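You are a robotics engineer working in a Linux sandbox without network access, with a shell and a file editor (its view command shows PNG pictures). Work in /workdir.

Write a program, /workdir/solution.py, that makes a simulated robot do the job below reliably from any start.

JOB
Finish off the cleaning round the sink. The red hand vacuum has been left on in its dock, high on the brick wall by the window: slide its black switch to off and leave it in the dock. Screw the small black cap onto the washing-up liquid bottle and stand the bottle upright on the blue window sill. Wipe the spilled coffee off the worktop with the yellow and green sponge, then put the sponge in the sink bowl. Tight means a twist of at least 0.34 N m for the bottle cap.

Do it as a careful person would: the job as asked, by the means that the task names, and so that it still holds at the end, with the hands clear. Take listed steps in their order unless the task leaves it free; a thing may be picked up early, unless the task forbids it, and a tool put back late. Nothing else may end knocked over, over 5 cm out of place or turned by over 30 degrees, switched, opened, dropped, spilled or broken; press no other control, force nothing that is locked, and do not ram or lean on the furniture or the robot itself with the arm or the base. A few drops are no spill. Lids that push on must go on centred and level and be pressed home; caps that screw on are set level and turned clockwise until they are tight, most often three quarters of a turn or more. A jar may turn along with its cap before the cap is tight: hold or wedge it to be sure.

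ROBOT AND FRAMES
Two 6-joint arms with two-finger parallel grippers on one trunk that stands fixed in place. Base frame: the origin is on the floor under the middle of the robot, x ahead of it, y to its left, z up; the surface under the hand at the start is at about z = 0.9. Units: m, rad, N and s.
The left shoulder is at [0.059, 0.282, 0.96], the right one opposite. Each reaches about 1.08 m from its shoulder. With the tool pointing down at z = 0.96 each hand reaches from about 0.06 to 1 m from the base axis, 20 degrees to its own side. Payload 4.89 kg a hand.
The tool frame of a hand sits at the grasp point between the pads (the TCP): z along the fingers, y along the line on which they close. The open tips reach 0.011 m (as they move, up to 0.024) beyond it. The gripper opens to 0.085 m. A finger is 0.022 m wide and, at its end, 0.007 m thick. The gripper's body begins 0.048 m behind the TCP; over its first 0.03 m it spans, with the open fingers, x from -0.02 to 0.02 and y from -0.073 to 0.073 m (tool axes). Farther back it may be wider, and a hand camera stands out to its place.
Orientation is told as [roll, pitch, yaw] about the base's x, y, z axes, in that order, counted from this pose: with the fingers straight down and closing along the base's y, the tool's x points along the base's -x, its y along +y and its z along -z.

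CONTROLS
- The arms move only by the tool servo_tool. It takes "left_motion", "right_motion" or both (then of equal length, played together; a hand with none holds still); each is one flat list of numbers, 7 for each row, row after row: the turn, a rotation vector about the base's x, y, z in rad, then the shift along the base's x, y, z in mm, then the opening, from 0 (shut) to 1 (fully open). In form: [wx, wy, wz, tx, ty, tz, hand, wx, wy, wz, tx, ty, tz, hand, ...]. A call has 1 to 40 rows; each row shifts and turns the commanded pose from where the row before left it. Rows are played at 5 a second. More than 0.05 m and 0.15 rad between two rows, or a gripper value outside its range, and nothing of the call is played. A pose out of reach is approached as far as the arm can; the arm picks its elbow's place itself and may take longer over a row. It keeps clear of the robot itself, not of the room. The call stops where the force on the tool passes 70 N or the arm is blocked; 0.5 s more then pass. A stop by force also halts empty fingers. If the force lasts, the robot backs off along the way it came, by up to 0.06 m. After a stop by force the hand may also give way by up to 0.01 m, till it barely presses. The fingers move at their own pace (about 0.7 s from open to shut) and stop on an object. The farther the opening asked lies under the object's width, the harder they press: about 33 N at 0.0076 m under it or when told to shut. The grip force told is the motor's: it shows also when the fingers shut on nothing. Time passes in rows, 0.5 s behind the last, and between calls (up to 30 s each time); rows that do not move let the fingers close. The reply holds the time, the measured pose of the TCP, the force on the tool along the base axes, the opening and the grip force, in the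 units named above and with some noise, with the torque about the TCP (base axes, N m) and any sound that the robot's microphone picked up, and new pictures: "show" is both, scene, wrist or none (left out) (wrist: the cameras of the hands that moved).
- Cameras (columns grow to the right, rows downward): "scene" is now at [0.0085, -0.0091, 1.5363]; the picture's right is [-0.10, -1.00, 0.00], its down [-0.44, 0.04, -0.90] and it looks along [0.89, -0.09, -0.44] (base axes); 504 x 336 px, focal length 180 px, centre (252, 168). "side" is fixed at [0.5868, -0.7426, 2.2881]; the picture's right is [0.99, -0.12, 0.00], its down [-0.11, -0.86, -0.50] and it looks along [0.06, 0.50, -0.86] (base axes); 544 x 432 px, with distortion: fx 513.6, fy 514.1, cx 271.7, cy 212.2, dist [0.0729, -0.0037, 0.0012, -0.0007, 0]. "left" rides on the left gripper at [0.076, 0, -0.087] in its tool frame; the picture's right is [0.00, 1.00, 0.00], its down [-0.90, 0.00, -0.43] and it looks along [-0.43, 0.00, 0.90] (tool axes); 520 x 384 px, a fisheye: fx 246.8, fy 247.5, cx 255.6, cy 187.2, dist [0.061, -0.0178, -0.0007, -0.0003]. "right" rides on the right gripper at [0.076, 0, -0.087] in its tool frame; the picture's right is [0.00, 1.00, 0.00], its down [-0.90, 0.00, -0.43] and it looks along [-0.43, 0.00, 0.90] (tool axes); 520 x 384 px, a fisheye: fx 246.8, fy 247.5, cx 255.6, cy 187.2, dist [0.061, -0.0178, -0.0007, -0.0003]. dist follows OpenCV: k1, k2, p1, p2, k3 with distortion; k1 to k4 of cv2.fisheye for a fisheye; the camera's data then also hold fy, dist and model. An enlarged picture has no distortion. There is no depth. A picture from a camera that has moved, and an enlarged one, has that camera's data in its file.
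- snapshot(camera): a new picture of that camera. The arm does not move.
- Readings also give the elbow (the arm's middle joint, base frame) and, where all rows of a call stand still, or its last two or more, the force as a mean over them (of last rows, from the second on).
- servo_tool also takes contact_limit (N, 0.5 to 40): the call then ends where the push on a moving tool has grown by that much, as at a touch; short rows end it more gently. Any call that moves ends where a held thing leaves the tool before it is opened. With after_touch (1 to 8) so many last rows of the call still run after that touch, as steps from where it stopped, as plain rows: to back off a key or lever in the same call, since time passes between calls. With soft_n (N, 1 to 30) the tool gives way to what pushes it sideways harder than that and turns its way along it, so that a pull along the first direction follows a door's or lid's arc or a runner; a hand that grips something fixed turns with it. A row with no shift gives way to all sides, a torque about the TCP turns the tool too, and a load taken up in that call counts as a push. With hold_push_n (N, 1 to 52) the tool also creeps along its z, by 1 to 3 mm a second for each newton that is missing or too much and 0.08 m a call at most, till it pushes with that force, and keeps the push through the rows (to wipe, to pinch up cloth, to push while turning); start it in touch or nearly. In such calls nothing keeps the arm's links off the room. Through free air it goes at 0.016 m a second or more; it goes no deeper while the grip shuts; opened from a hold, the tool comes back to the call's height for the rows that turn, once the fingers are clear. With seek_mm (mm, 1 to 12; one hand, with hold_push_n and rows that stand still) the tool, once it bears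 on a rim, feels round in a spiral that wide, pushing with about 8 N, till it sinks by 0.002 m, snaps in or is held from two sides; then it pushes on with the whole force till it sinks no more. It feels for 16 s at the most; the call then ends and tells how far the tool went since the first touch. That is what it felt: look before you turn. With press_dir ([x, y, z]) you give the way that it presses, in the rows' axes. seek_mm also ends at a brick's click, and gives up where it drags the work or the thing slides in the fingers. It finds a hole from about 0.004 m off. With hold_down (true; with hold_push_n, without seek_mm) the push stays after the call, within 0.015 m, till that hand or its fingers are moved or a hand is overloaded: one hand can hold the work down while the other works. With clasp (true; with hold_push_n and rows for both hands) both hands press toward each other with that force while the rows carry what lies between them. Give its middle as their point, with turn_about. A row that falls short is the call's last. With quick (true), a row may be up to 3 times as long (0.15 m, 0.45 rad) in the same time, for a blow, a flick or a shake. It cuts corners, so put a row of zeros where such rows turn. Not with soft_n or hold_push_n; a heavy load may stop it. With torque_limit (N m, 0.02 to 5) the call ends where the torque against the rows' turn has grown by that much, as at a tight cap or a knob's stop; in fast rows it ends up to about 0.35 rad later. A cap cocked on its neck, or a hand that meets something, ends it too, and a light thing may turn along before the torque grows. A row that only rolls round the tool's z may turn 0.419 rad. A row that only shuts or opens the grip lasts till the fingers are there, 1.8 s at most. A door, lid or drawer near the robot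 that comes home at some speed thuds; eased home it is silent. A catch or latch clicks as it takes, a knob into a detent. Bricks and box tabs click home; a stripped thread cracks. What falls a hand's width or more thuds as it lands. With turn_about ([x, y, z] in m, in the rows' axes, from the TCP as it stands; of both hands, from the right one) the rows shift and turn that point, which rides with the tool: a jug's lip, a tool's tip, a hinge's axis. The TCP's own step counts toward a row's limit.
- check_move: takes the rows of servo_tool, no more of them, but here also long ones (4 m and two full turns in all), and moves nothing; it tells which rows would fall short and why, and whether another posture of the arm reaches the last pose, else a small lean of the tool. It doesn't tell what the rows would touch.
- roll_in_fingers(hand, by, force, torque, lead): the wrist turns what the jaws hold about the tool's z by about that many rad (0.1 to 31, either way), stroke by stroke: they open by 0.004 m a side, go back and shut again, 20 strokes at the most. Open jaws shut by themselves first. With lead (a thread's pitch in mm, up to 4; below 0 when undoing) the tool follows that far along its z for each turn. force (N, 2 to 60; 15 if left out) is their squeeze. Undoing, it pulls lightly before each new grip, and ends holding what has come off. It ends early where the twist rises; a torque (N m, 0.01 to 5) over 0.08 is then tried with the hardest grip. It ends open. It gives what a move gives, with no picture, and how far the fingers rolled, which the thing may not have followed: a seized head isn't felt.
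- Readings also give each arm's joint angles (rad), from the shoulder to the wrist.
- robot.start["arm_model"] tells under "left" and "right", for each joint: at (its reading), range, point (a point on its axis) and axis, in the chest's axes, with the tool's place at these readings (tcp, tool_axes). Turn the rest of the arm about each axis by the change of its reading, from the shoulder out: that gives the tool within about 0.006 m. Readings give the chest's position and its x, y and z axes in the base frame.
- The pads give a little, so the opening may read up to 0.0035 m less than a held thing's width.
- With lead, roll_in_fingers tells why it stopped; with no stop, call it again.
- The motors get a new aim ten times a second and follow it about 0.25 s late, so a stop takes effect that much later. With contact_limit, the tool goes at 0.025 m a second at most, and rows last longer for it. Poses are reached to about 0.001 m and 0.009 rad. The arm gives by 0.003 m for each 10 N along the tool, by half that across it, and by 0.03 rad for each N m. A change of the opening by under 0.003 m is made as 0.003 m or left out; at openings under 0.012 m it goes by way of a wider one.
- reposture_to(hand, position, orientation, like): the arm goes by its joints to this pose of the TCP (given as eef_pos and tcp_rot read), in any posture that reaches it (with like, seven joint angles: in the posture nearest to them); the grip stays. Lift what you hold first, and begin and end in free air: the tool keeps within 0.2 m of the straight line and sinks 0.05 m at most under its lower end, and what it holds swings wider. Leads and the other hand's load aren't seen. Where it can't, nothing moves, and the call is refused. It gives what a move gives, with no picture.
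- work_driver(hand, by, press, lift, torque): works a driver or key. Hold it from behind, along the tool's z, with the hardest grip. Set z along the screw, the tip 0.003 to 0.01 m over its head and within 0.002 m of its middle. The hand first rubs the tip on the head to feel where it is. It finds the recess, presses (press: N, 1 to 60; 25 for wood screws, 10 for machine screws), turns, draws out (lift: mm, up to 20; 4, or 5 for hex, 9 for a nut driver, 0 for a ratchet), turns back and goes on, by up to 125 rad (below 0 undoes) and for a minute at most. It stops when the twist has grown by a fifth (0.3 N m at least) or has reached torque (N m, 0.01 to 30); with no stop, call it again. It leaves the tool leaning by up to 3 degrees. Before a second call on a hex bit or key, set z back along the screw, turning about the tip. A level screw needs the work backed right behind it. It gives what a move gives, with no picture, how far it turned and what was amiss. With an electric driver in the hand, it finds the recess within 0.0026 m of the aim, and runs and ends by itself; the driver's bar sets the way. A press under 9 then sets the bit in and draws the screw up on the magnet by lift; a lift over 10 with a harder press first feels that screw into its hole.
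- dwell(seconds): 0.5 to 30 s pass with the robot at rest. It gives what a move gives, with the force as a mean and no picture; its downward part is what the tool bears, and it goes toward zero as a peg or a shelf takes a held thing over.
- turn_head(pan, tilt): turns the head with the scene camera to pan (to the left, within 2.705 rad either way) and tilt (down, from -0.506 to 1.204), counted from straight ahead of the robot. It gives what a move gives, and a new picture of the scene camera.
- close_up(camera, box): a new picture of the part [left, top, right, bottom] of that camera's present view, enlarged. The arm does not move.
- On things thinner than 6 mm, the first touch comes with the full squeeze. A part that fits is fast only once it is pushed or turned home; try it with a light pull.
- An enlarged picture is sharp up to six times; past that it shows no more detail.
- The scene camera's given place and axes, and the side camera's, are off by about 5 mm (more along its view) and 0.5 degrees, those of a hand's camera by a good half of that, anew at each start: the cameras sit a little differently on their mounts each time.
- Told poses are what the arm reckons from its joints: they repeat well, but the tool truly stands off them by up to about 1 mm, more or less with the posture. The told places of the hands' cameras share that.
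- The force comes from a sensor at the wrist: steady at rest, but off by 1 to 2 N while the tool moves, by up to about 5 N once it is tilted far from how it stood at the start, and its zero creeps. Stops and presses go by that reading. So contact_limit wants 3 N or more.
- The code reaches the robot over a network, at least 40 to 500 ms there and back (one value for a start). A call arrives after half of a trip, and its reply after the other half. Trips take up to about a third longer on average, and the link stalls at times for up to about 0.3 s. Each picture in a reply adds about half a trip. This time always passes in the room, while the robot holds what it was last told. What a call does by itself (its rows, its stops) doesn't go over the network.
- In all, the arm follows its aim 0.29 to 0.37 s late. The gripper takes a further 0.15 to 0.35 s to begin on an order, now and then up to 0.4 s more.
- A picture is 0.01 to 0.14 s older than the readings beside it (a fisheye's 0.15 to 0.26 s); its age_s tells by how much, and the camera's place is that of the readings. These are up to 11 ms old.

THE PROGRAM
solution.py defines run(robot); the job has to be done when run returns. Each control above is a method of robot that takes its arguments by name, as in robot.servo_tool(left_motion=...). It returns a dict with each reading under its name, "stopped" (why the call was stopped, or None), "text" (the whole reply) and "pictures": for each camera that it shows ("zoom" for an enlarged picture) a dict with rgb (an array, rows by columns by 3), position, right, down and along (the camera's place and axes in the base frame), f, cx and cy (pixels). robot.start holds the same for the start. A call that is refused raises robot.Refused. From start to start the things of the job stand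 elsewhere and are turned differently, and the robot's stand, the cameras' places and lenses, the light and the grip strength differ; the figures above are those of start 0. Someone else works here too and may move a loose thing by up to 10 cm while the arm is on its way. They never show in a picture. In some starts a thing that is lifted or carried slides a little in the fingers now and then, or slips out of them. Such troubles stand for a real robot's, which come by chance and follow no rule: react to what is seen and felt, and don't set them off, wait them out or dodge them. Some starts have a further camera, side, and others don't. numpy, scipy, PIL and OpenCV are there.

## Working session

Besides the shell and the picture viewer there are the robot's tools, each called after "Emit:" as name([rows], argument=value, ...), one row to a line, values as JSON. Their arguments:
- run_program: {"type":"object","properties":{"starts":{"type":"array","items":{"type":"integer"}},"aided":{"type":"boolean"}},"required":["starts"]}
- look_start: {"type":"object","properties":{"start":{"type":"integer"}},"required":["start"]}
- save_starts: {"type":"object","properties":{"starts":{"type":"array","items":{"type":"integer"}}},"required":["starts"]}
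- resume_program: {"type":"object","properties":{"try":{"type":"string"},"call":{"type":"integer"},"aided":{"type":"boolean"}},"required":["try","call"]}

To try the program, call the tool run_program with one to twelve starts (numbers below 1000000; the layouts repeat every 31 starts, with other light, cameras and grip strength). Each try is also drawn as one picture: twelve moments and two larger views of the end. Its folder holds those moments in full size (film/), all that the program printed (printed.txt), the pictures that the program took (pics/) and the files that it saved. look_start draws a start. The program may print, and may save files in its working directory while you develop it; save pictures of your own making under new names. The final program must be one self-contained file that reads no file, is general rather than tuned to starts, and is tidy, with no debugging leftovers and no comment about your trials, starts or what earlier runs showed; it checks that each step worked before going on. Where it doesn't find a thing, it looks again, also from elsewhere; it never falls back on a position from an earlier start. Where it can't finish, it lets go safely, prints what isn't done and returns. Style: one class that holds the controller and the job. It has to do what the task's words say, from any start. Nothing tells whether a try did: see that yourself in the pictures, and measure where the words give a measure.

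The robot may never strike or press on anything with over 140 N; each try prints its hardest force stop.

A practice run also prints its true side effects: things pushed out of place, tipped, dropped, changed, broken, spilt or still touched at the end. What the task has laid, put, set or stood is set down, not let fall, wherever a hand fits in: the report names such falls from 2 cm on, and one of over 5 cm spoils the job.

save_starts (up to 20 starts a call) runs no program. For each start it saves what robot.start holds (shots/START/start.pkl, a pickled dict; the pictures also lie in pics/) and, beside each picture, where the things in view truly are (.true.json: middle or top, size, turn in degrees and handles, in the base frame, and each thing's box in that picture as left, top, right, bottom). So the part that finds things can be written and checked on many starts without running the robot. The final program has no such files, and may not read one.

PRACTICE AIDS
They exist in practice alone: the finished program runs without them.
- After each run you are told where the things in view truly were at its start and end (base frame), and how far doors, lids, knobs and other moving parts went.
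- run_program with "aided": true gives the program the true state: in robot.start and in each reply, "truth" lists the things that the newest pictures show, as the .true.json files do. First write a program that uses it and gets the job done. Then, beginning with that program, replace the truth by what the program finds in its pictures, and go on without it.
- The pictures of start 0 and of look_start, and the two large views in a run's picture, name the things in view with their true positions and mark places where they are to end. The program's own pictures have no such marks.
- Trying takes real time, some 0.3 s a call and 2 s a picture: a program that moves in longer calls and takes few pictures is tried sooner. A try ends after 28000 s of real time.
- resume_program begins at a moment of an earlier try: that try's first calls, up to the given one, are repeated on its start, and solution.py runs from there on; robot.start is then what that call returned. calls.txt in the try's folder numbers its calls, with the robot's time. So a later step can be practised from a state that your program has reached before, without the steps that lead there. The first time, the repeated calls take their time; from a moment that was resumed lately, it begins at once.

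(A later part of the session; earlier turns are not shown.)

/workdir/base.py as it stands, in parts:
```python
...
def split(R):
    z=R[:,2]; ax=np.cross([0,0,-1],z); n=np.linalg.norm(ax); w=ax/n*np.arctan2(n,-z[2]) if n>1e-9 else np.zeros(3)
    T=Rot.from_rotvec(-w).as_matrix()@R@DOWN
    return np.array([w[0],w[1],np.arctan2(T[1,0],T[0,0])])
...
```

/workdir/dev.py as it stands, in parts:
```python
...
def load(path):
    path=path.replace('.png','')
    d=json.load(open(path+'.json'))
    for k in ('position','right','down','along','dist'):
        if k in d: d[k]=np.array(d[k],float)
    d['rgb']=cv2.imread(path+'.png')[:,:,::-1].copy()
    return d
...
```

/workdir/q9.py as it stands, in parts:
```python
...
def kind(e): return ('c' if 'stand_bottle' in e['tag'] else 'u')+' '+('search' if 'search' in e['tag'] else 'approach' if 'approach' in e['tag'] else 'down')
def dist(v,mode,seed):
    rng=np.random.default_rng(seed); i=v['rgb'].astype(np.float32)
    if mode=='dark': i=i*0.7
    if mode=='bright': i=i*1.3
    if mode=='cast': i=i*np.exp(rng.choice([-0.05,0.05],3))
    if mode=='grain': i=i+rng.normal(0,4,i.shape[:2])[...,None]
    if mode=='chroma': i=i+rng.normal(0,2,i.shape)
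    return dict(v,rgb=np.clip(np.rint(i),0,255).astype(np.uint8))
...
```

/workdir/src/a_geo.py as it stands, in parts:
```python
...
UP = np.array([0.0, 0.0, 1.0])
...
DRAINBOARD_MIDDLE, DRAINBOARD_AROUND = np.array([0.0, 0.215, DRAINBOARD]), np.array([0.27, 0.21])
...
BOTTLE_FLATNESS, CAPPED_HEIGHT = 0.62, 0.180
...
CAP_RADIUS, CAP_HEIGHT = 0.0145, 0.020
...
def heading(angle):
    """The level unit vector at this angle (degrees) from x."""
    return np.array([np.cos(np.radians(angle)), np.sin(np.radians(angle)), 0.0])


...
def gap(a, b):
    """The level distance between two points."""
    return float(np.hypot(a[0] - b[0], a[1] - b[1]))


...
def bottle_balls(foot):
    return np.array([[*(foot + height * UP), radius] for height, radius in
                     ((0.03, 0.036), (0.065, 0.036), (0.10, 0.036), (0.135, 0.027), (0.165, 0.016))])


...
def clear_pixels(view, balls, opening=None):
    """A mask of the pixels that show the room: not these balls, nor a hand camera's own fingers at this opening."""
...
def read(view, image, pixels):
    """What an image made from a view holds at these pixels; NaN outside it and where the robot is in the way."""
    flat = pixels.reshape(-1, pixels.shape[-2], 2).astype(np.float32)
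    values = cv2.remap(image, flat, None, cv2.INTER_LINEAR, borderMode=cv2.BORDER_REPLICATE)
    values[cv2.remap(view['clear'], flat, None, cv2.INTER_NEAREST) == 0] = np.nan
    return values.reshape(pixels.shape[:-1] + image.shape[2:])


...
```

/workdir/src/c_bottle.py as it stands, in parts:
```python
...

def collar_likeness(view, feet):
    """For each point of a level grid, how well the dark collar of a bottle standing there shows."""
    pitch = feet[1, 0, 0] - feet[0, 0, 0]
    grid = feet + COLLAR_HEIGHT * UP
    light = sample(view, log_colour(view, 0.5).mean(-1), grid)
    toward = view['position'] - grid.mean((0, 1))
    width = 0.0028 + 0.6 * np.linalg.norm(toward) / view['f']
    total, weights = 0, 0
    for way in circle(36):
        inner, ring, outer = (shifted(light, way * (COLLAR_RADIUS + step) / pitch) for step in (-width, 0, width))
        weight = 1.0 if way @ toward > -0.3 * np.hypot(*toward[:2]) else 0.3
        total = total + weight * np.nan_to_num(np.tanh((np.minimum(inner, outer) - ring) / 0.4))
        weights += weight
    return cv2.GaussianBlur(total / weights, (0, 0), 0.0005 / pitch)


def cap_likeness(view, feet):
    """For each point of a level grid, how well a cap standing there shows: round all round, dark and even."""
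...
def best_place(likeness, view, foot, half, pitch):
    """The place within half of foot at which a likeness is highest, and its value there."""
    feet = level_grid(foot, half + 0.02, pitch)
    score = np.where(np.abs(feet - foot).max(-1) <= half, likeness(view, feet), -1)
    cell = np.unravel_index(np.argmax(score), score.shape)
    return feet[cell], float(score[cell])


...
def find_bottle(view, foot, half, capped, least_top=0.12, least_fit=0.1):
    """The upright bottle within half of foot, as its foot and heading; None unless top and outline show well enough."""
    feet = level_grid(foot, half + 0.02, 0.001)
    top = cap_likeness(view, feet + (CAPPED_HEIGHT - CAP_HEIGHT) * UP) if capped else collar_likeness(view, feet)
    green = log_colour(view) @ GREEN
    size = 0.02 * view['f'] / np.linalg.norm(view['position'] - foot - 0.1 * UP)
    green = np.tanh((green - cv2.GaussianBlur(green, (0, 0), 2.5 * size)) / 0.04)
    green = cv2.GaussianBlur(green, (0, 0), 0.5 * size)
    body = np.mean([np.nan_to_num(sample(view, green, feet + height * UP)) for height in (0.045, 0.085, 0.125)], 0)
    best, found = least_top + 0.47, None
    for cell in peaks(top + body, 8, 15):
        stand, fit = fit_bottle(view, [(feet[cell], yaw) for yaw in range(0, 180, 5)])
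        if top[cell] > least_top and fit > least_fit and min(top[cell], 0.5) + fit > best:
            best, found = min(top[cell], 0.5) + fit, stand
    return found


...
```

View /workdir/v/a.png

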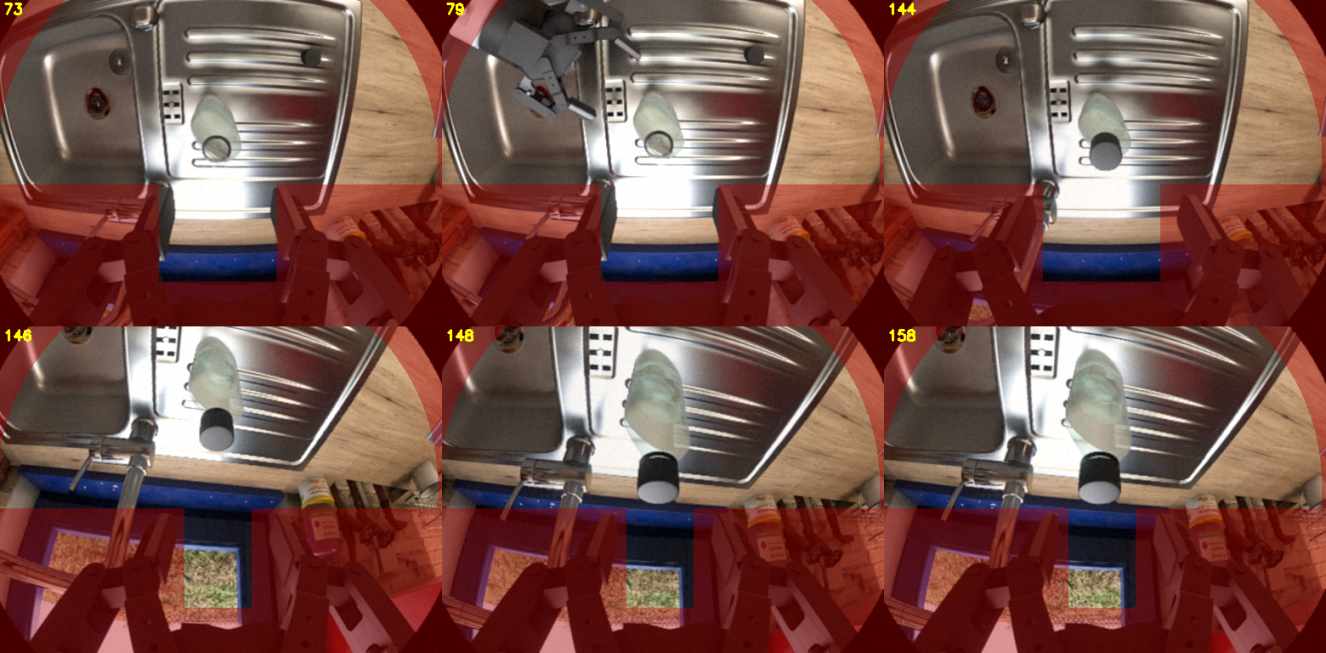

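```bash
cd /workdir && cp -r src src_032 && python3 - <<'E'
import glob
def rep(a,b):
    f=[f for f in glob.glob('src/*.py') if a in open(f).read()][0]; s=open(f).read(); assert s.count(a)==1; open(f,'w').write(s.replace(a,b))
rep('''def collar_likeness(view, feet):
    """For each point of a level grid, how well the dark collar of a bottle standing there shows."""
''','''def collar_likeness(view, feet, capped=False):
    """For each point of a level grid, how well the dark collar of a bottle standing there shows.

    Under the cap only its near, outer edge is seen."""
''')
rep('''        weight = 1.0 if way @ toward > -0.3 * np.hypot(*toward[:2]) else 0.3
        total = total + weight * np.nan_to_num(np.tanh((np.minimum(inner, outer) - ring) / 0.4))
''','''        contrast = outer - np.maximum(inner, ring) if capped else np.minimum(inner, outer) - ring
        weight = 1.0 if way @ toward > -0.3 * np.hypot(*toward[:2]) else 0.0 if capped else 0.3
        total = total + weight * np.nan_to_num(np.tanh(contrast / 0.4))
''')
rep('''    top = cap_likeness(view, feet + (CAPPED_HEIGHT - CAP_HEIGHT) * UP) if capped else collar_likeness(view, feet)
''','''    top = collar_likeness(view, feet, capped)
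''')
E
cat > q14.py <<'E'
from q9 import *
cs=[e for e in es if 'stand_bottle' in e['tag']]
def items():
    for e in cs: yield kind(e),V(e),np.array(eval(e['res'][0][1])[0]),e['n']+int(e['run'].split('start')[1]),e
    o=np.array([0.631,0.05,0])
    for n in (146,148,156,158,166,168,176,178,186,188):
        p=dev.load(f'runs/032_start28463/pics/{n:03d}_left'); p['position']=p['position']-o; p['clear']=clear_pixels(p,[],0.7); yield 'c approach',p,np.array([-0.002,0.145,0.897]),n,None
IT=list(items())
def g(i):
    k,v,t,seed,e=IT[i]; rng=np.random.default_rng(seed)
    p,l=best_place(lambda v,f:collar_likeness(v,f,True),v,t,0.012,0.001)
    vs=[v,dist(v,'bright',seed),dist(v,'cast',seed),dict(v,rgb=cv2.GaussianBlur(v['rgb'],(0,0),1.1))]
    if 'search' in k:
        fs=[find_bottle(x,DRAINBOARD_MIDDLE,DRAINBOARD_AROUND,True,0.0,0.25) for x in (vs[0],vs[3])]; false=None
        hid=dict(v,clear=v['clear']&clear_pixels(v,bottle_balls(t)+[0,0,0,0.012])); f=find_bottle(hid,DRAINBOARD_MIDDLE,DRAINBOARD_AROUND,True,0.12,0.25)
    else:
        half=0.03 if 'approach' in k else 0.05
        fs=[find_bottle(x,t+[0.003,0.004,0],half,True) for x in vs]
        a=rng.integers(4)*90; f=find_bottle(v,t+heading(a)*(half+0.035)+heading(a+90)*rng.uniform(-0.03,0.03),half,True)
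    return k,l,(p-t)[:2]*1000,[x is not None and gap(x[0],t)<0.006 for x in fs],f and round(gap(f[0],t),3)
with mp.Pool(2) as p: R=p.map(g,range(len(IT)),4)
for k in sorted(set(r[0] for r in R)):
    r=[x for x in R if x[0]==k]; d=np.array([x[2] for x in r])
    print(k,len(r),'top',np.percentile([x[1] for x in r],[0,10,50]).round(2),'off',d.mean(0).round(1),np.abs(d).max(0).round(1),'hits',np.sum([x[3] for x in r],0),'false',[x[4] for x in r if x[4]])
E
time python3 q14.py
```

```text
c approach 10 top [0.95 0.96 0.98] off [1.3 0.6] [2. 1.] hits [10 10 10 10] false [0.016, 0.032, 0.032, 0.032]
c down 50 top [0.85 0.87 0.93] off [ 1.7 -0. ] [3. 1.] hits [50 50 49 50] false [0.015, 0.079, 0.015, 0.082, 0.078, 0.085]
c search 44 top [0.93 0.94 0.97] off [ 2.9 -1.1] [5. 3.] hits [44 44] false [0.16, 0.16, 0.138]
real	1m8.755s
user	2m9.069s
sys	0m3.570s
```

```bash
cd /workdir && ls && ls src && cat mk.sh && cat q14.py && wc -l src/*
```

```text
aided.py
base.py
dev.py
dv.py
exp.py
hook.py
lg.py
mk.sh
mont.py
mv.py
pics
q1.py
q10.py
q11.py
q12.py
q13.py
q14.py
q2.py
q3.py
q4.py
q5.py
q6.py
q7.py
q8.py
q9.py
runs
rv.py
shots
show.py
sm.py
solution.py
src
src_028
src_032
start0
t1.py
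t10.py
t11.py
t12.py
t13.py
t14.py
t15.py
t16.py
t2.py
t3.py
t4.py
t5.py
t6.py
t7.py
t8.py
t9.py
tab.py
tab2.py
tv.py
v
a_geo.py
b_sink.py
c_bottle.py
e_rest.py
f_class.py
#!/bin/bash
cd /workdir; cat src/[a-h]_*.py "$@" > solution.py; python3 -m pyflakes solution.py 2>/dev/null; python3 -c "import ast;ast.parse(open('solution.py').read())"; wc -l solution.py
from q9 import *
cs=[e for e in es if 'stand_bottle' in e['tag']]
def items():
    for e in cs: yield kind(e),V(e),np.array(eval(e['res'][0][1])[0]),e['n']+int(e['run'].split('start')[1]),e
    o=np.array([0.631,0.05,0])
    for n in (146,148,156,158,166,168,176,178,186,188):
        p=dev.load(f'runs/032_start28463/pics/{n:03d}_left'); p['position']=p['position']-o; p['clear']=clear_pixels(p,[],0.7); yield 'c approach',p,np.array([-0.002,0.145,0.897]),n,None
IT=list(items())
def g(i):
    k,v,t,seed,e=IT[i]; rng=np.random.default_rng(seed)
    p,l=best_place(lambda v,f:collar_likeness(v,f,True),v,t,0.012,0.001)
    vs=[v,dist(v,'bright',seed),dist(v,'cast',seed),dict(v,rgb=cv2.GaussianBlur(v['rgb'],(0,0),1.1))]
    if 'search' in k:
        fs=[find_bottle(x,DRAINBOARD_MIDDLE,DRAINBOARD_AROUND,True,0.0,0.25) for x in (vs[0],vs[3])]; false=None
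        hid=dict(v,clear=v['clear']&clear_pixels(v,bottle_balls(t)+[0,0,0,0.012])); f=find_bottle(hid,DRAINBOARD_MIDDLE,DRAINBOARD_AROUND,True,0.12,0.25)
    else:
        half=0.03 if 'approach' in k else 0.05
        fs=[find_bottle(x,t+[0.003,0.004,0],half,True) for x in vs]
        a=rng.integers(4)*90; f=find_bottle(v,t+heading(a)*(half+0.035)+heading(a+90)*rng.uniform(-0.03,0.03),half,True)
    return k,l,(p-t)[:2]*1000,[x is not None and gap(x[0],t)<0.006 for x in fs],f and round(gap(f[0],t),3)
with mp.Pool(2) as p: R=p.map(g,range(len(IT)),4)
for k in sorted(set(r[0] for r in R)):
    r=[x for x in R if x[0]==k]; d=np.array([x[2] for x in r])
    print(k,len(r),'top',np.percentile([x[1] for x in r],[0,10,50]).round(2),'off',d.mean(0).round(1),np.abs(d).max(0).round(1),'hits',np.sum([x[3] for x in r],0),'false',[x[4] for x in r if x[4]])
  256 src/a_geo.py
   33 src/b_sink.py
  122 src/c_bottle.py
   54 src/e_rest.py
  702 src/f_class.py
 1167 total
```

```bash
cd /workdir && diff -r src src_032
```

```text
diff -r src/c_bottle.py src_032/c_bottle.py
16,19c16,17
< def collar_likeness(view, feet, capped=False):
<     """For each point of a level grid, how well the dark collar of a bottle standing there shows.
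< 
<     Under the cap only its near, outer edge is seen."""
---
> def collar_likeness(view, feet):
>     """For each point of a level grid, how well the dark collar of a bottle standing there shows."""
28,30c26,27
<         contrast = outer - np.maximum(inner, ring) if capped else np.minimum(inner, outer) - ring
<         weight = 1.0 if way @ toward > -0.3 * np.hypot(*toward[:2]) else 0.0 if capped else 0.3
<         total = total + weight * np.nan_to_num(np.tanh(contrast / 0.4))
---
>         weight = 1.0 if way @ toward > -0.3 * np.hypot(*toward[:2]) else 0.3
>         total = total + weight * np.nan_to_num(np.tanh((np.minimum(inner, outer) - ring) / 0.4))
101c98
<     top = collar_likeness(view, feet, capped)
---
>     top = cap_likeness(view, feet + (CAPPED_HEIGHT - CAP_HEIGHT) * UP) if capped else collar_likeness(view, feet)
```

```bash
cd /workdir && cat src/a_geo.py src/b_sink.py src/c_bottle.py src/e_rest.py
```

```text
"""Finishes the cleaning round the sink.

The vacuum is switched off, the bottle capped and stood on the sill, the coffee wiped up and the sponge put in the bowl.
"""
import cv2
import numpy as np
from scipy.spatial.transform import Rotation

LEFT, RIGHT = 'left', 'right'
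DOWN = np.diag([-1.0, 1.0, -1.0])
UP = np.array([0.0, 0.0, 1.0])
STILL = (np.zeros(3), np.zeros(3))
GREEN = np.float32([-0.6, 1.0, -0.4])

# The fitted kitchen, in the room frame: its origin is on the floor under the middle of the steel sink, x points to the
# window and y to the left. The robot finds this frame in its pictures before it moves.
WORKTOP, DRAINBOARD, SILL, BOWL_FLOOR = 0.900, 0.897, 0.930, 0.740
SINK_HALF = (0.219, 0.388)
DRAINBOARD_MIDDLE, DRAINBOARD_AROUND = np.array([0.0, 0.215, DRAINBOARD]), np.array([0.27, 0.21])
RIGHT_WORKTOP = np.array([-0.045, -0.53, WORKTOP])
BOWL_SPOT = np.array([-0.031, -0.222, BOWL_FLOOR])
SILL_SPOTS = [np.array([0.339, y, SILL]) for y in (0.208, 0.18, 0.24)]
DOCK = np.array([0.176, -0.49, 1.70])
WASTE_KNOB, TAP_FOOT = np.array([-0.163, 0.027, WORKTOP]), np.array([0.153, 0.035, WORKTOP])
FITTINGS = [(WASTE_KNOB, 0.018), (TAP_FOOT, 0.03)]

# What the arms keep off, as boxes: middle (x, y), half sizes (x, y), heading, bottom, top.
FURNITURE = (
    ((0.220, 0.850), (0.200, 0.397), 0, 1.215, 2.00),    # wall cabinet
    ((0.270, 0.650), (0.045, 0.250), 0, 0.900, 1.22),    # hand soap and pipes
    ((0.480, 0.000), (0.100, 1.200), 0, 0.900, 2.00),    # window and wall
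    ((0.153, 0.035), (0.020, 0.020), 0, 0.900, 1.20),    # tap
    ((0.153, -0.020), (0.022, 0.052), 0, 0.940, 1.05),   # tap lever
    ((0.116, -0.058), (0.110, 0.015), 69, 1.130, 1.20),  # tap spout
    ((-0.163, 0.027), (0.018, 0.018), 0, 0.900, 0.92),   # waste knob
    ((0.280, -0.488), (0.048, 0.062), 0, 0.900, 1.17),   # wooden block
    ((0.236, -0.639), (0.065, 0.065), 0, 0.900, 1.24),   # kitchen roll
    ((0.057, -0.688), (0.043, 0.043), -47, 0.900, 0.95),  # cup stand
    ((0.173, -0.812), (0.135, 0.050), -47, 0.900, 1.14),  # coffee machine
    ((0.065, -0.700), (0.050, 0.035), -47, 1.020, 1.14),  # its head
    ((-0.118, -0.958), (0.500, 0.150), 17, 1.410, 2.00),  # shelf
    ((0.260, -0.490), (0.110, 0.070), 0, 1.490, 2.00),   # vacuum
)

# The things of the job. Heights are counted from a thing's foot.
BOTTLE_PROFILE = ((0.003, 0.034), (0.120, 0.034), (0.140, 0.025), (0.153, 0.013))
BOTTLE_FLATNESS, CAPPED_HEIGHT = 0.62, 0.180
COLLAR_HEIGHT, COLLAR_RADIUS = 0.155, 0.0130
CAP_RADIUS, CAP_HEIGHT = 0.0145, 0.020
SPONGE_HALF, SPONGE_HEIGHT = (0.045, 0.030), 0.032

# How they are handled. Poses are x, y, z, yaw and tilt.
FINGERTIP = 0.023                                    # how far the tips of nearly shut fingers reach beyond the TCP
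NECK_HEIGHT, BODY_GRIP, CAP_GRIP = 0.161, 0.086, 0.028
SPONGE_GRIP = 0.3                                    # an opening that squashes the sponge a little
TIGHT = 0.45                                         # N m, safely more than the 0.34 asked for
POINTING = (-5, 102)                                 # square to the handle of the vacuum
SCREW_YAWS = (140, -140)                             # the wrist's stroke
CAP_YAWS = (30, 60, 0, 90, -30, 120, -60)
WORK_SPOTS = [(np.array([x, y, DRAINBOARD]), yaw) for yaw in (20, 50) for x, y in
              ((-0.01, 0.138), (0.03, 0.13), (-0.06, 0.11), (-0.11, 0.11), (0.04, 0.20), (0.04, 0.28), (-0.12, 0.26))]
WORK_SPOT = WORK_SPOTS[0][0]
UNDER_DOCK = np.array([-0.13, -0.35, 1.45, 0, 60])
REST = {LEFT: np.array([-0.08, 0.21, 1.25, 0, 5]), RIGHT: np.array([-0.13, -0.36, 1.23, 0, 0])}
LOOKOUTS = {LEFT: np.array([[-0.08, 0.21, 1.25, 0, 5], [-0.04, 0.24, 1.25, 0, 18], [-0.06, 0.10, 1.25, 0, 0],
                            [-0.12, 0.33, 1.25, 0, 0], [-0.19, 0.18, 1.25, 0, -10]]),
            RIGHT: np.array([[-0.10, -0.50, 1.20, 0, 0], [-0.04, -0.50, 1.20, 0, 12], [0.00, -0.48, 1.20, 0, 25],
                             [-0.16, -0.55, 1.22, 0, -10]])}
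SILL_LOOKOUTS = np.array([[0.0, 0.22, 1.23, 0, 30], [0.05, 0.26, 1.20, -10, 35]])


# Geometry

def heading(angle):
    """The level unit vector at this angle (degrees) from x."""
    return np.array([np.cos(np.radians(angle)), np.sin(np.radians(angle)), 0.0])


def about_z(angle):
    return Rotation.from_euler('z', angle, degrees=True).as_matrix()


def fold(angle, middle=0.0):
    """The same undirected axis, as an angle within 90 degrees of middle."""
    return (angle - middle + 90) % 180 - 90 + middle


def at_height(point, z):
    return np.array([point[0], point[1], z])


def gap(a, b):
    """The level distance between two points."""
    return float(np.hypot(a[0] - b[0], a[1] - b[1]))


def tool(yaw=0.0, tilt=0.0):
    """Tool axes with the fingers tilted from straight down toward the heading yaw."""
    return Rotation.from_euler('ZY', [yaw, -tilt], degrees=True).as_matrix() @ DOWN


def pose_at(position, yaw=0.0, tilt=0.0):
    """A hand's pose as five numbers: the place of its TCP, then yaw and tilt as for tool."""
    return np.r_[position, yaw, tilt]


def offset(pose, up=0.0, back=0.0):
    return pose + pose_at(up * UP - back * heading(pose[3]))


def rotation_vector(matrix):
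    return Rotation.from_matrix(matrix).as_rotvec()


def circle(count):
    angles = np.linspace(0, 2 * np.pi, count, endpoint=False)
    return np.stack([np.cos(angles), np.sin(angles), np.zeros(count)], -1)


def level_grid(middle, half, pitch):
    """Points on the level plane through middle: rows run along x, columns along y."""
    counts = np.rint(np.broadcast_to(half, 2) / pitch).astype(int)
    x, y = np.meshgrid(*(np.arange(-n, n + 1) * pitch for n in counts), indexing='ij')
    return np.stack([x, y, np.zeros_like(x)], -1) + middle


def gap_to_line(point, start, end):
    """The level distance from a point to the straight way between start and end."""
    way = (end - start)[:2]
    share = np.clip((point - start)[:2] @ way / max(way @ way, 1e-9), 0, 1)
    return gap(point, start + share * (end - start))


def crossing(lines):
    """The point nearest to lines given by two points each, and how far it lies from the worst of them."""
    across = [np.eye(3) - np.outer(b - a, b - a) / np.sum((b - a) ** 2) for a, b in lines]
    point = np.linalg.solve(sum(across), sum(m @ a for m, (a, _) in zip(across, lines)))
    return point, max(np.linalg.norm(m @ (point - a)) for m, (a, _) in zip(across, lines))


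def on_counter(point):
    """The point of the sink's top or of the worktop that lies straight under this one."""
    return at_height(point, DRAINBOARD if (np.abs(point[:2]) < SINK_HALF).all() else WORKTOP)


def arm_chain(model, angles):
    """An arm's joint points and joint axes and its tool's place and axes at these angles, in the chest's frame."""
    turn, shift, points, spins = np.eye(3), np.zeros(3), [], []
    for point, axis, change in zip(np.array(model['point']), np.array(model['axis']), np.subtract(angles, model['at'])):
        points.append(turn @ point + shift)
        spins.append(turn @ axis)
        joint = cv2.Rodrigues(axis * change)[0]
        shift, turn = shift + turn @ (point - joint @ point), turn @ joint
    return np.array(points), np.array(spins), turn @ model['tcp'] + shift, turn @ np.transpose(model['tool_axes'])


def joint_points(model, position, axes, yaw):
    """Where an arm's joints lie with its tool so placed, in the chest's frame; None if that is out of reach."""
    angles = np.array(model['at'])
    angles[-1] += np.radians(yaw) * model['axis'][-1][2]
    for _ in range(60):
        points, spins, tcp, tool_axes = arm_chain(model, angles)
        error = np.r_[position - tcp, 0.3 * rotation_vector(axes @ tool_axes.T)]
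        if np.linalg.norm(error) < 0.001:
            return points
        slopes = np.c_[np.cross(spins, tcp - points), 0.3 * spins]
        step = np.linalg.solve(slopes @ slopes.T + 1e-4 * np.eye(len(angles)), slopes @ error)
        angles = np.clip(angles + step * min(1, 0.3 / np.abs(step).max()), *np.transpose(model['range']))
    return None


def link_balls(joints):
    """Balls (x, y, z, radius) that enclose an arm's forearm and wrist."""
    elbow, first, second, third = joints[3:]
    middles = np.vstack([np.linspace(elbow, first, 7), np.linspace(first, second, 3)[1:], (second + third) / 2, third])
    return np.c_[middles, np.full(len(middles), 0.058)]


def hand_balls(pose, opening):
    """Balls that enclose a hand with its camera."""
    side = 0.0425 * opening
    balls = np.array([[0, side + 0.004, 0.002, 0.013], [0, -side - 0.004, 0.002, 0.013],
                      [0, side + 0.010, -0.030, 0.016], [0, -side - 0.010, -0.030, 0.016],
                      [0, 0.7 * side + 0.025, -0.060, 0.021], [0, -0.7 * side - 0.025, -0.060, 0.021],
                      [0, 0, -0.090, 0.042], [0, 0, -0.135, 0.043], [0, 0, -0.185, 0.048], [0, 0, -0.242, 0.060],
                      [0.080, 0, -0.100, 0.025], [-0.050, 0, -0.110, 0.025]])
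    return np.c_[balls[:, :3] @ tool(*pose[3:]).T + pose[:3], balls[:, 3]]


def bottle_balls(foot):
    return np.array([[*(foot + height * UP), radius] for height, radius in
                     ((0.03, 0.036), (0.065, 0.036), (0.10, 0.036), (0.135, 0.027), (0.165, 0.016))])


def clearance(balls, others):
    """The least distance from these balls to the furniture and to the other balls."""
    others = np.reshape(others, (-1, 4))
    apart = np.linalg.norm(balls[:, None, :3] - others[:, :3], axis=-1) - balls[:, None, 3] - others[:, 3]
    least = apart.min(initial=1.0)
    for middle, half, yaw, bottom, top in FURNITURE:
        beyond = np.abs((balls[:, :3] - [*middle, (bottom + top) / 2]) @ about_z(yaw)) - [*half, (top - bottom) / 2]
        least = min(least, (np.linalg.norm(np.maximum(beyond, 0), axis=1) - balls[:, 3]).min())
    return least


# Cameras

def in_camera(view, points):
    return (np.asarray(points, float) - view['position']) @ np.array([view['right'], view['down'], view['along']]).T


def project(view, points):
    """The pixels (column, row) at which a view shows these points."""
    local = in_camera(view, points)
    if view.get('model') == 'fisheye':
        radius = np.hypot(local[..., 0], local[..., 1]) + 1e-12
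        angle = np.arctan2(radius, local[..., 2])
        scale = angle * np.polyval([*view['dist'][::-1], 1.0], angle ** 2) / radius
    else:
        scale = 1 / np.maximum(local[..., 2], 1e-6)
    return local[..., :2] * scale[..., None] * [view['f'], view.get('fy', view['f'])] + [view['cx'], view['cy']]


def clear_pixels(view, balls, opening=None):
    """A mask of the pixels that show the room: not these balls, nor a hand camera's own fingers at this opening."""
    rows, columns = np.indices(view['rgb'].shape[:2])
    down, across = (rows - view['cy']) / view['f'], np.abs(columns - view['cx']) / view['f']
    clear = np.ones(rows.shape, bool)
    if opening is not None:
        clear = (down < 0.07 + 0.05 * opening) | ((across < 0.4 * (opening - 0.3)) & (down < 0.58))
    if view.get('model') == 'fisheye':
        clear &= np.hypot(down, across) < 1.05
    clear = clear.astype(np.uint8)
    shell = np.vstack([np.roll(circle(12) @ about_z(15), k, 1) for k in range(3)])
    for ball in balls:
        points = ball[:3] + 1.1 * ball[3] * shell
        if in_camera(view, points)[:, 2].min() > 0.01:
            cv2.fillConvexPoly(clear, cv2.convexHull(np.rint(project(view, points)).astype(np.int32)), 0)
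    return clear


def read(view, image, pixels):
    """What an image made from a view holds at these pixels; NaN outside it and where the robot is in the way."""
    flat = pixels.reshape(-1, pixels.shape[-2], 2).astype(np.float32)
    values = cv2.remap(image, flat, None, cv2.INTER_LINEAR, borderMode=cv2.BORDER_REPLICATE)
    values[cv2.remap(view['clear'], flat, None, cv2.INTER_NEAREST) == 0] = np.nan
    return values.reshape(pixels.shape[:-1] + image.shape[2:])


def sample(view, image, points):
    return read(view, image, project(view, points))


def log_colour(view, blur=0.8):
    """The logarithms of red, green and blue, whose differences hardly depend on the light."""
    return np.log(cv2.GaussianBlur(view['rgb'].astype(np.float32), (0, 0), blur) + 12)


# Finding things in pictures

def find_sink(views):
    """The steel sink's middle and heading, from its edge against the wood; None if it isn't seen."""
    pitch = 0.004
    grid = level_grid([0.65, 0.0, WORKTOP], (0.48, 0.76), pitch)
    warmth = [np.clip(sample(view, colour[..., 1] - colour[..., 2], grid), -0.02, 0.3)
              for view in views for colour in [log_colour(view)]]
    slopes = []
    for axis in (0, 1):
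        slope = np.array([np.roll(w, -2, axis) - np.roll(w, 2, axis) for w in warmth])
        slopes.append(np.nansum(slope, 0) / np.maximum(np.isfinite(slope).sum(0), 1))
    along = np.linspace(-0.95, 0.95, 120)
    sides = [(np.outer(along, np.eye(2)[1 - axis]) + sign * np.eye(2)[axis]) * SINK_HALF
             for axis in (0, 1) for sign in (-1, 1)]
    normals = np.repeat([[-1, 0], [1, 0], [0, -1], [0, 1]], len(along), 0)
    reach = np.array([80, 110])
    best, found = 0.055, None
    for yaw in np.arange(-15, 15.1, 0.5):
        turn = about_z(yaw)[:2, :2]
        cells = tuple((np.rint(np.vstack(sides) @ turn.T / pitch).astype(int) + reach).T)
        score = 0
        for slope, weights in zip(slopes, (normals @ turn.T).T):
            pattern = np.zeros(2 * reach + 1, np.float32)
            np.add.at(pattern, cells, weights / len(weights))
            score = score + cv2.matchTemplate(slope.astype(np.float32), pattern, cv2.TM_CCORR)
        score = cv2.GaussianBlur(score, (0, 0), 1.0)
        cell = np.unravel_index(np.argmax(score), score.shape)
        if score[cell] > best:
            best, found = score[cell], (at_height(grid[tuple(cell + reach)], 0.0), yaw)
    return found


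def shifted(image, offset):
    """The image as read from this many cells further on."""
    return cv2.warpAffine(image, np.float32([[1, 0, offset[1]], [0, 1, offset[0]]]), image.shape[::-1],
                          flags=cv2.INTER_LINEAR | cv2.WARP_INVERSE_MAP, borderMode=cv2.BORDER_REPLICATE)


def peaks(score, count, spacing):
    """The cells of the highest local maxima."""
    score = score.astype(np.float32)
    tops = np.argwhere(score >= cv2.dilate(score, np.ones((spacing, spacing), np.uint8)))
    return [tuple(cell) for cell in tops[np.argsort(-score[tuple(tops.T)])[:count]]]


def collar_likeness(view, feet, capped=False):
    """For each point of a level grid, how well the dark collar of a bottle standing there shows.

    Under the cap only its near, outer edge is seen."""
    pitch = feet[1, 0, 0] - feet[0, 0, 0]
    grid = feet + COLLAR_HEIGHT * UP
    light = sample(view, log_colour(view, 0.5).mean(-1), grid)
    toward = view['position'] - grid.mean((0, 1))
    width = 0.0028 + 0.6 * np.linalg.norm(toward) / view['f']
    total, weights = 0, 0
    for way in circle(36):
        inner, ring, outer = (shifted(light, way * (COLLAR_RADIUS + step) / pitch) for step in (-width, 0, width))
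        contrast = outer - np.maximum(inner, ring) if capped else np.minimum(inner, outer) - ring
        weight = 1.0 if way @ toward > -0.3 * np.hypot(*toward[:2]) else 0.0 if capped else 0.3
        total = total + weight * np.nan_to_num(np.tanh(contrast / 0.4))
        weights += weight
    return cv2.GaussianBlur(total / weights, (0, 0), 0.0005 / pitch)


def cap_likeness(view, feet):
    """For each point of a level grid, how well a cap standing there shows: round all round, dark and even."""
    pitch = feet[1, 0, 0] - feet[0, 0, 0]
    toward = view['position'] - feet
    per_pixel = np.linalg.norm(toward.mean((0, 1))) / view['f']
    light = log_colour(view, max(0.6, 0.0006 / per_pixel)).mean(-1)
    low, top = sample(view, light, feet), sample(view, light, feet + CAP_HEIGHT * UP)
    slopes = [np.gradient(plane, axis=(0, 1)) for plane in (low, top)]
    slopes = [[np.nan_to_num(part / (np.hypot(*slope) + 8 * pitch)) for part in slope] for slope in slopes]
    outward = []
    for way in circle(32):
        skirt, rim = (shifted(np.float32(way[0] * x + way[1] * y), way * CAP_RADIUS / pitch) for x, y in slopes)
        outward.append(np.where(toward @ way > 0, np.maximum(skirt, rim), rim) ** 3)
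    sectors = np.reshape(outward, (8, 4) + top.shape).mean(1)
    edge = np.sort([cv2.GaussianBlur(sector, (0, 0), 0.0008 / pitch) for sector in sectors], 0)[1:6].mean(0)
    size = 2 * int((0.85 * CAP_RADIUS - per_pixel) / pitch) + 1
    disc = cv2.getStructuringElement(cv2.MORPH_ELLIPSE, (size, size)).astype(np.float32)
    face = np.nan_to_num(top - np.percentile(light, 70), nan=1.0)
    mean, square = (cv2.filter2D(image, -1, disc / disc.sum()) for image in (face, face ** 2))
    return edge - np.sqrt(np.maximum(square - mean ** 2, 0)) - 0.5 * np.maximum(mean + 0.4, 0)


def best_place(likeness, view, foot, half, pitch):
    """The place within half of foot at which a likeness is highest, and its value there."""
    feet = level_grid(foot, half + 0.02, pitch)
    score = np.where(np.abs(feet - foot).max(-1) <= half, likeness(view, feet), -1)
    cell = np.unravel_index(np.argmax(score), score.shape)
    return feet[cell], float(score[cell])


def outline_contrast(view, image, points, band):
    """Along the convex outline of the points, how much higher the image is just inside than just outside."""
    hull = cv2.convexHull(project(view, points).astype(np.float32))[:, 0]
    hull = np.vstack([hull, hull[:1]])
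    run = np.r_[0, np.cumsum(np.linalg.norm(np.diff(hull, axis=0), axis=1))]
    edge = np.stack([np.interp(np.linspace(0, run[-1], 100, endpoint=False), run, hull[:, k]) for k in (0, 1)], -1)
    normal = (np.roll(edge, -1, 0) - np.roll(edge, 1, 0))[:, ::-1] * [1, -1]
    normal /= np.linalg.norm(normal, axis=1, keepdims=True) + 1e-9
    inside, outside = read(view, image, np.array([edge - band * normal, edge + band * normal]))
    return np.nan_to_num(inside - outside)


def fit_bottle(view, stands):
    """Of these stands (foot, heading of the long side), the one whose pale green outline fits best, and how well."""
    colour = log_colour(view)
    green, light = colour @ GREEN, colour.mean(-1)
    tints, edges = np.zeros((2, len(stands)))
    for index, (foot, yaw) in enumerate(stands):
        per_mm = view['f'] / np.linalg.norm(view['position'] - foot - 0.1 * UP) / 1000
        oval = circle(24) * [1, BOTTLE_FLATNESS, 0] @ about_z(yaw).T
        points = np.vstack([foot + oval * half + height * UP for height, half in BOTTLE_PROFILE])
        tints[index] = np.tanh(outline_contrast(view, green, points, 1.5 + 3 * per_mm) / 0.05).mean()
        edges[index] = np.tanh(np.abs(outline_contrast(view, light, points, 1 + per_mm)) / 0.2).mean()
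    best = np.argmax(tints + 0.5 * edges)
    return stands[best], float(tints[best])


def bottle_stands_at(view, foot, yaw):
    """Whether a view from the side shows the bottle upright at this place."""
    across = heading(yaw + 90)
    return fit_bottle(view, [(foot + step * across, yaw) for step in np.linspace(-0.008, 0.008, 9)])[1] > 0.3


def find_bottle(view, foot, half, capped, least_top=0.12, least_fit=0.1):
    """The upright bottle within half of foot, as its foot and heading; None unless top and outline show well enough."""
    feet = level_grid(foot, half + 0.02, 0.001)
    top = collar_likeness(view, feet, capped)
    green = log_colour(view) @ GREEN
    size = 0.02 * view['f'] / np.linalg.norm(view['position'] - foot - 0.1 * UP)
    green = np.tanh((green - cv2.GaussianBlur(green, (0, 0), 2.5 * size)) / 0.04)
    green = cv2.GaussianBlur(green, (0, 0), 0.5 * size)
    body = np.mean([np.nan_to_num(sample(view, green, feet + height * UP)) for height in (0.045, 0.085, 0.125)], 0)
    best, found = least_top + 0.47, None
    for cell in peaks(top + body, 8, 15):
        stand, fit = fit_bottle(view, [(feet[cell], yaw) for yaw in range(0, 180, 5)])
        if top[cell] > least_top and fit > least_fit and min(top[cell], 0.5) + fit > best:
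            best, found = min(top[cell], 0.5) + fit, stand
    return found


def find_cap(view, foot, half, least):
    """The cap standing within half of foot, as its foot and a heading; None if nothing is at least so like it."""
    feet = level_grid(foot, half + 0.02, 0.001)
    score = cap_likeness(view, feet)
    for cell in peaks(score, 4, 41):
        if score[cell] > least and all(gap(feet[cell], place) > radius + 0.015 for place, radius in FITTINGS):
            return on_counter(feet[cell]), 0.0
    return None


def find_sponge(view, foot, half):
    """The sponge lying green side up within half of foot, as its foot and heading; None if it isn't seen."""
    pitch = 0.002
    grid = level_grid(foot + SPONGE_HEIGHT * UP, half + 0.07, pitch)
    colour = log_colour(view)
    green = np.nan_to_num(np.clip((sample(view, colour[..., 1] - colour[..., 0], grid) + 0.05) / 0.4, 0, 1), nan=0.3)
    cells = level_grid(np.zeros(3), 0.07, pitch)
    best, found = 0.5, None
    for yaw in range(0, 180, 4):
        beyond = (np.abs(cells @ about_z(yaw))[..., :2] - SPONGE_HALF).max(-1)
        inside, around = (beyond < -0.001) & (beyond > -0.015), (beyond > 0.001) & (beyond < 0.012)
        score = cv2.filter2D(green, -1, inside / inside.sum() - around / around.sum())
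        cell = np.unravel_index(np.argmax(score), score.shape)
        if score[cell] > best:
            best, found = score[cell], (at_height(grid[cell], foot[2]), float(yaw))
    return found


def find_coffee(view, middle, half, least):
    """The points within half of middle that lie in brown patches of at least this area; None if there are none."""
    pitch = 0.002
    grid = level_grid(middle, half, pitch)
    colour = sample(view, log_colour(view, 1.2), grid)
    red, green, blue = np.moveaxis(np.nan_to_num(colour - np.nanmedian(colour, (0, 1))), -1, 0)
    brown = ((red - blue > 0.25) & (red - green > 0.08) & (green - blue > 0.08)).astype(np.uint8)
    _, labels, patches, _ = cv2.connectedComponentsWithStats(brown)
    points = grid[(labels > 0) & (patches[labels, cv2.CC_STAT_AREA] >= least / pitch ** 2)]
    return points if len(points) else None


def find_switch(view, near, half):
    """Where the black switch on the red handle appears on the upright plane through near; None if it isn't seen."""
    pitch = 0.0005
    grid = near + level_grid(np.zeros(3), half + 0.03, pitch)[..., [2, 1, 0]]
    colour = log_colour(view, 0.6)
    red = np.nan_to_num(np.clip((sample(view, colour[..., 0] - colour[..., 1], grid) - 0.2) / 0.5, 0, 1), nan=0.4)

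    def box(height, width, up=0.0, left=0.0):
        size = (2 * int(width / pitch / 2) + 1, 2 * int(height / pitch / 2) + 1)
        return shifted(cv2.blur(red, size), (up / pitch, left / pitch))

    ends = np.minimum(box(0.012, 0.012, up=0.022), box(0.012, 0.012, up=-0.022))
    sides = (box(0.024, 0.004, left=0.0125) + box(0.024, 0.004, left=-0.0125)) / 2
    score = 0.7 * ends + 0.3 * sides - box(0.030, 0.019)
    cell = np.unravel_index(np.argmax(score), score.shape)
    return grid[cell] if score[cell] > 0.45 else None


def blue_share(view, points):
    """At how many of these points a view shows the sill's blue paint, as a share of all."""
    colour = log_colour(view)
    return float(np.mean(sample(view, colour[..., 2] - colour[..., 0], points) > 0.15))
```

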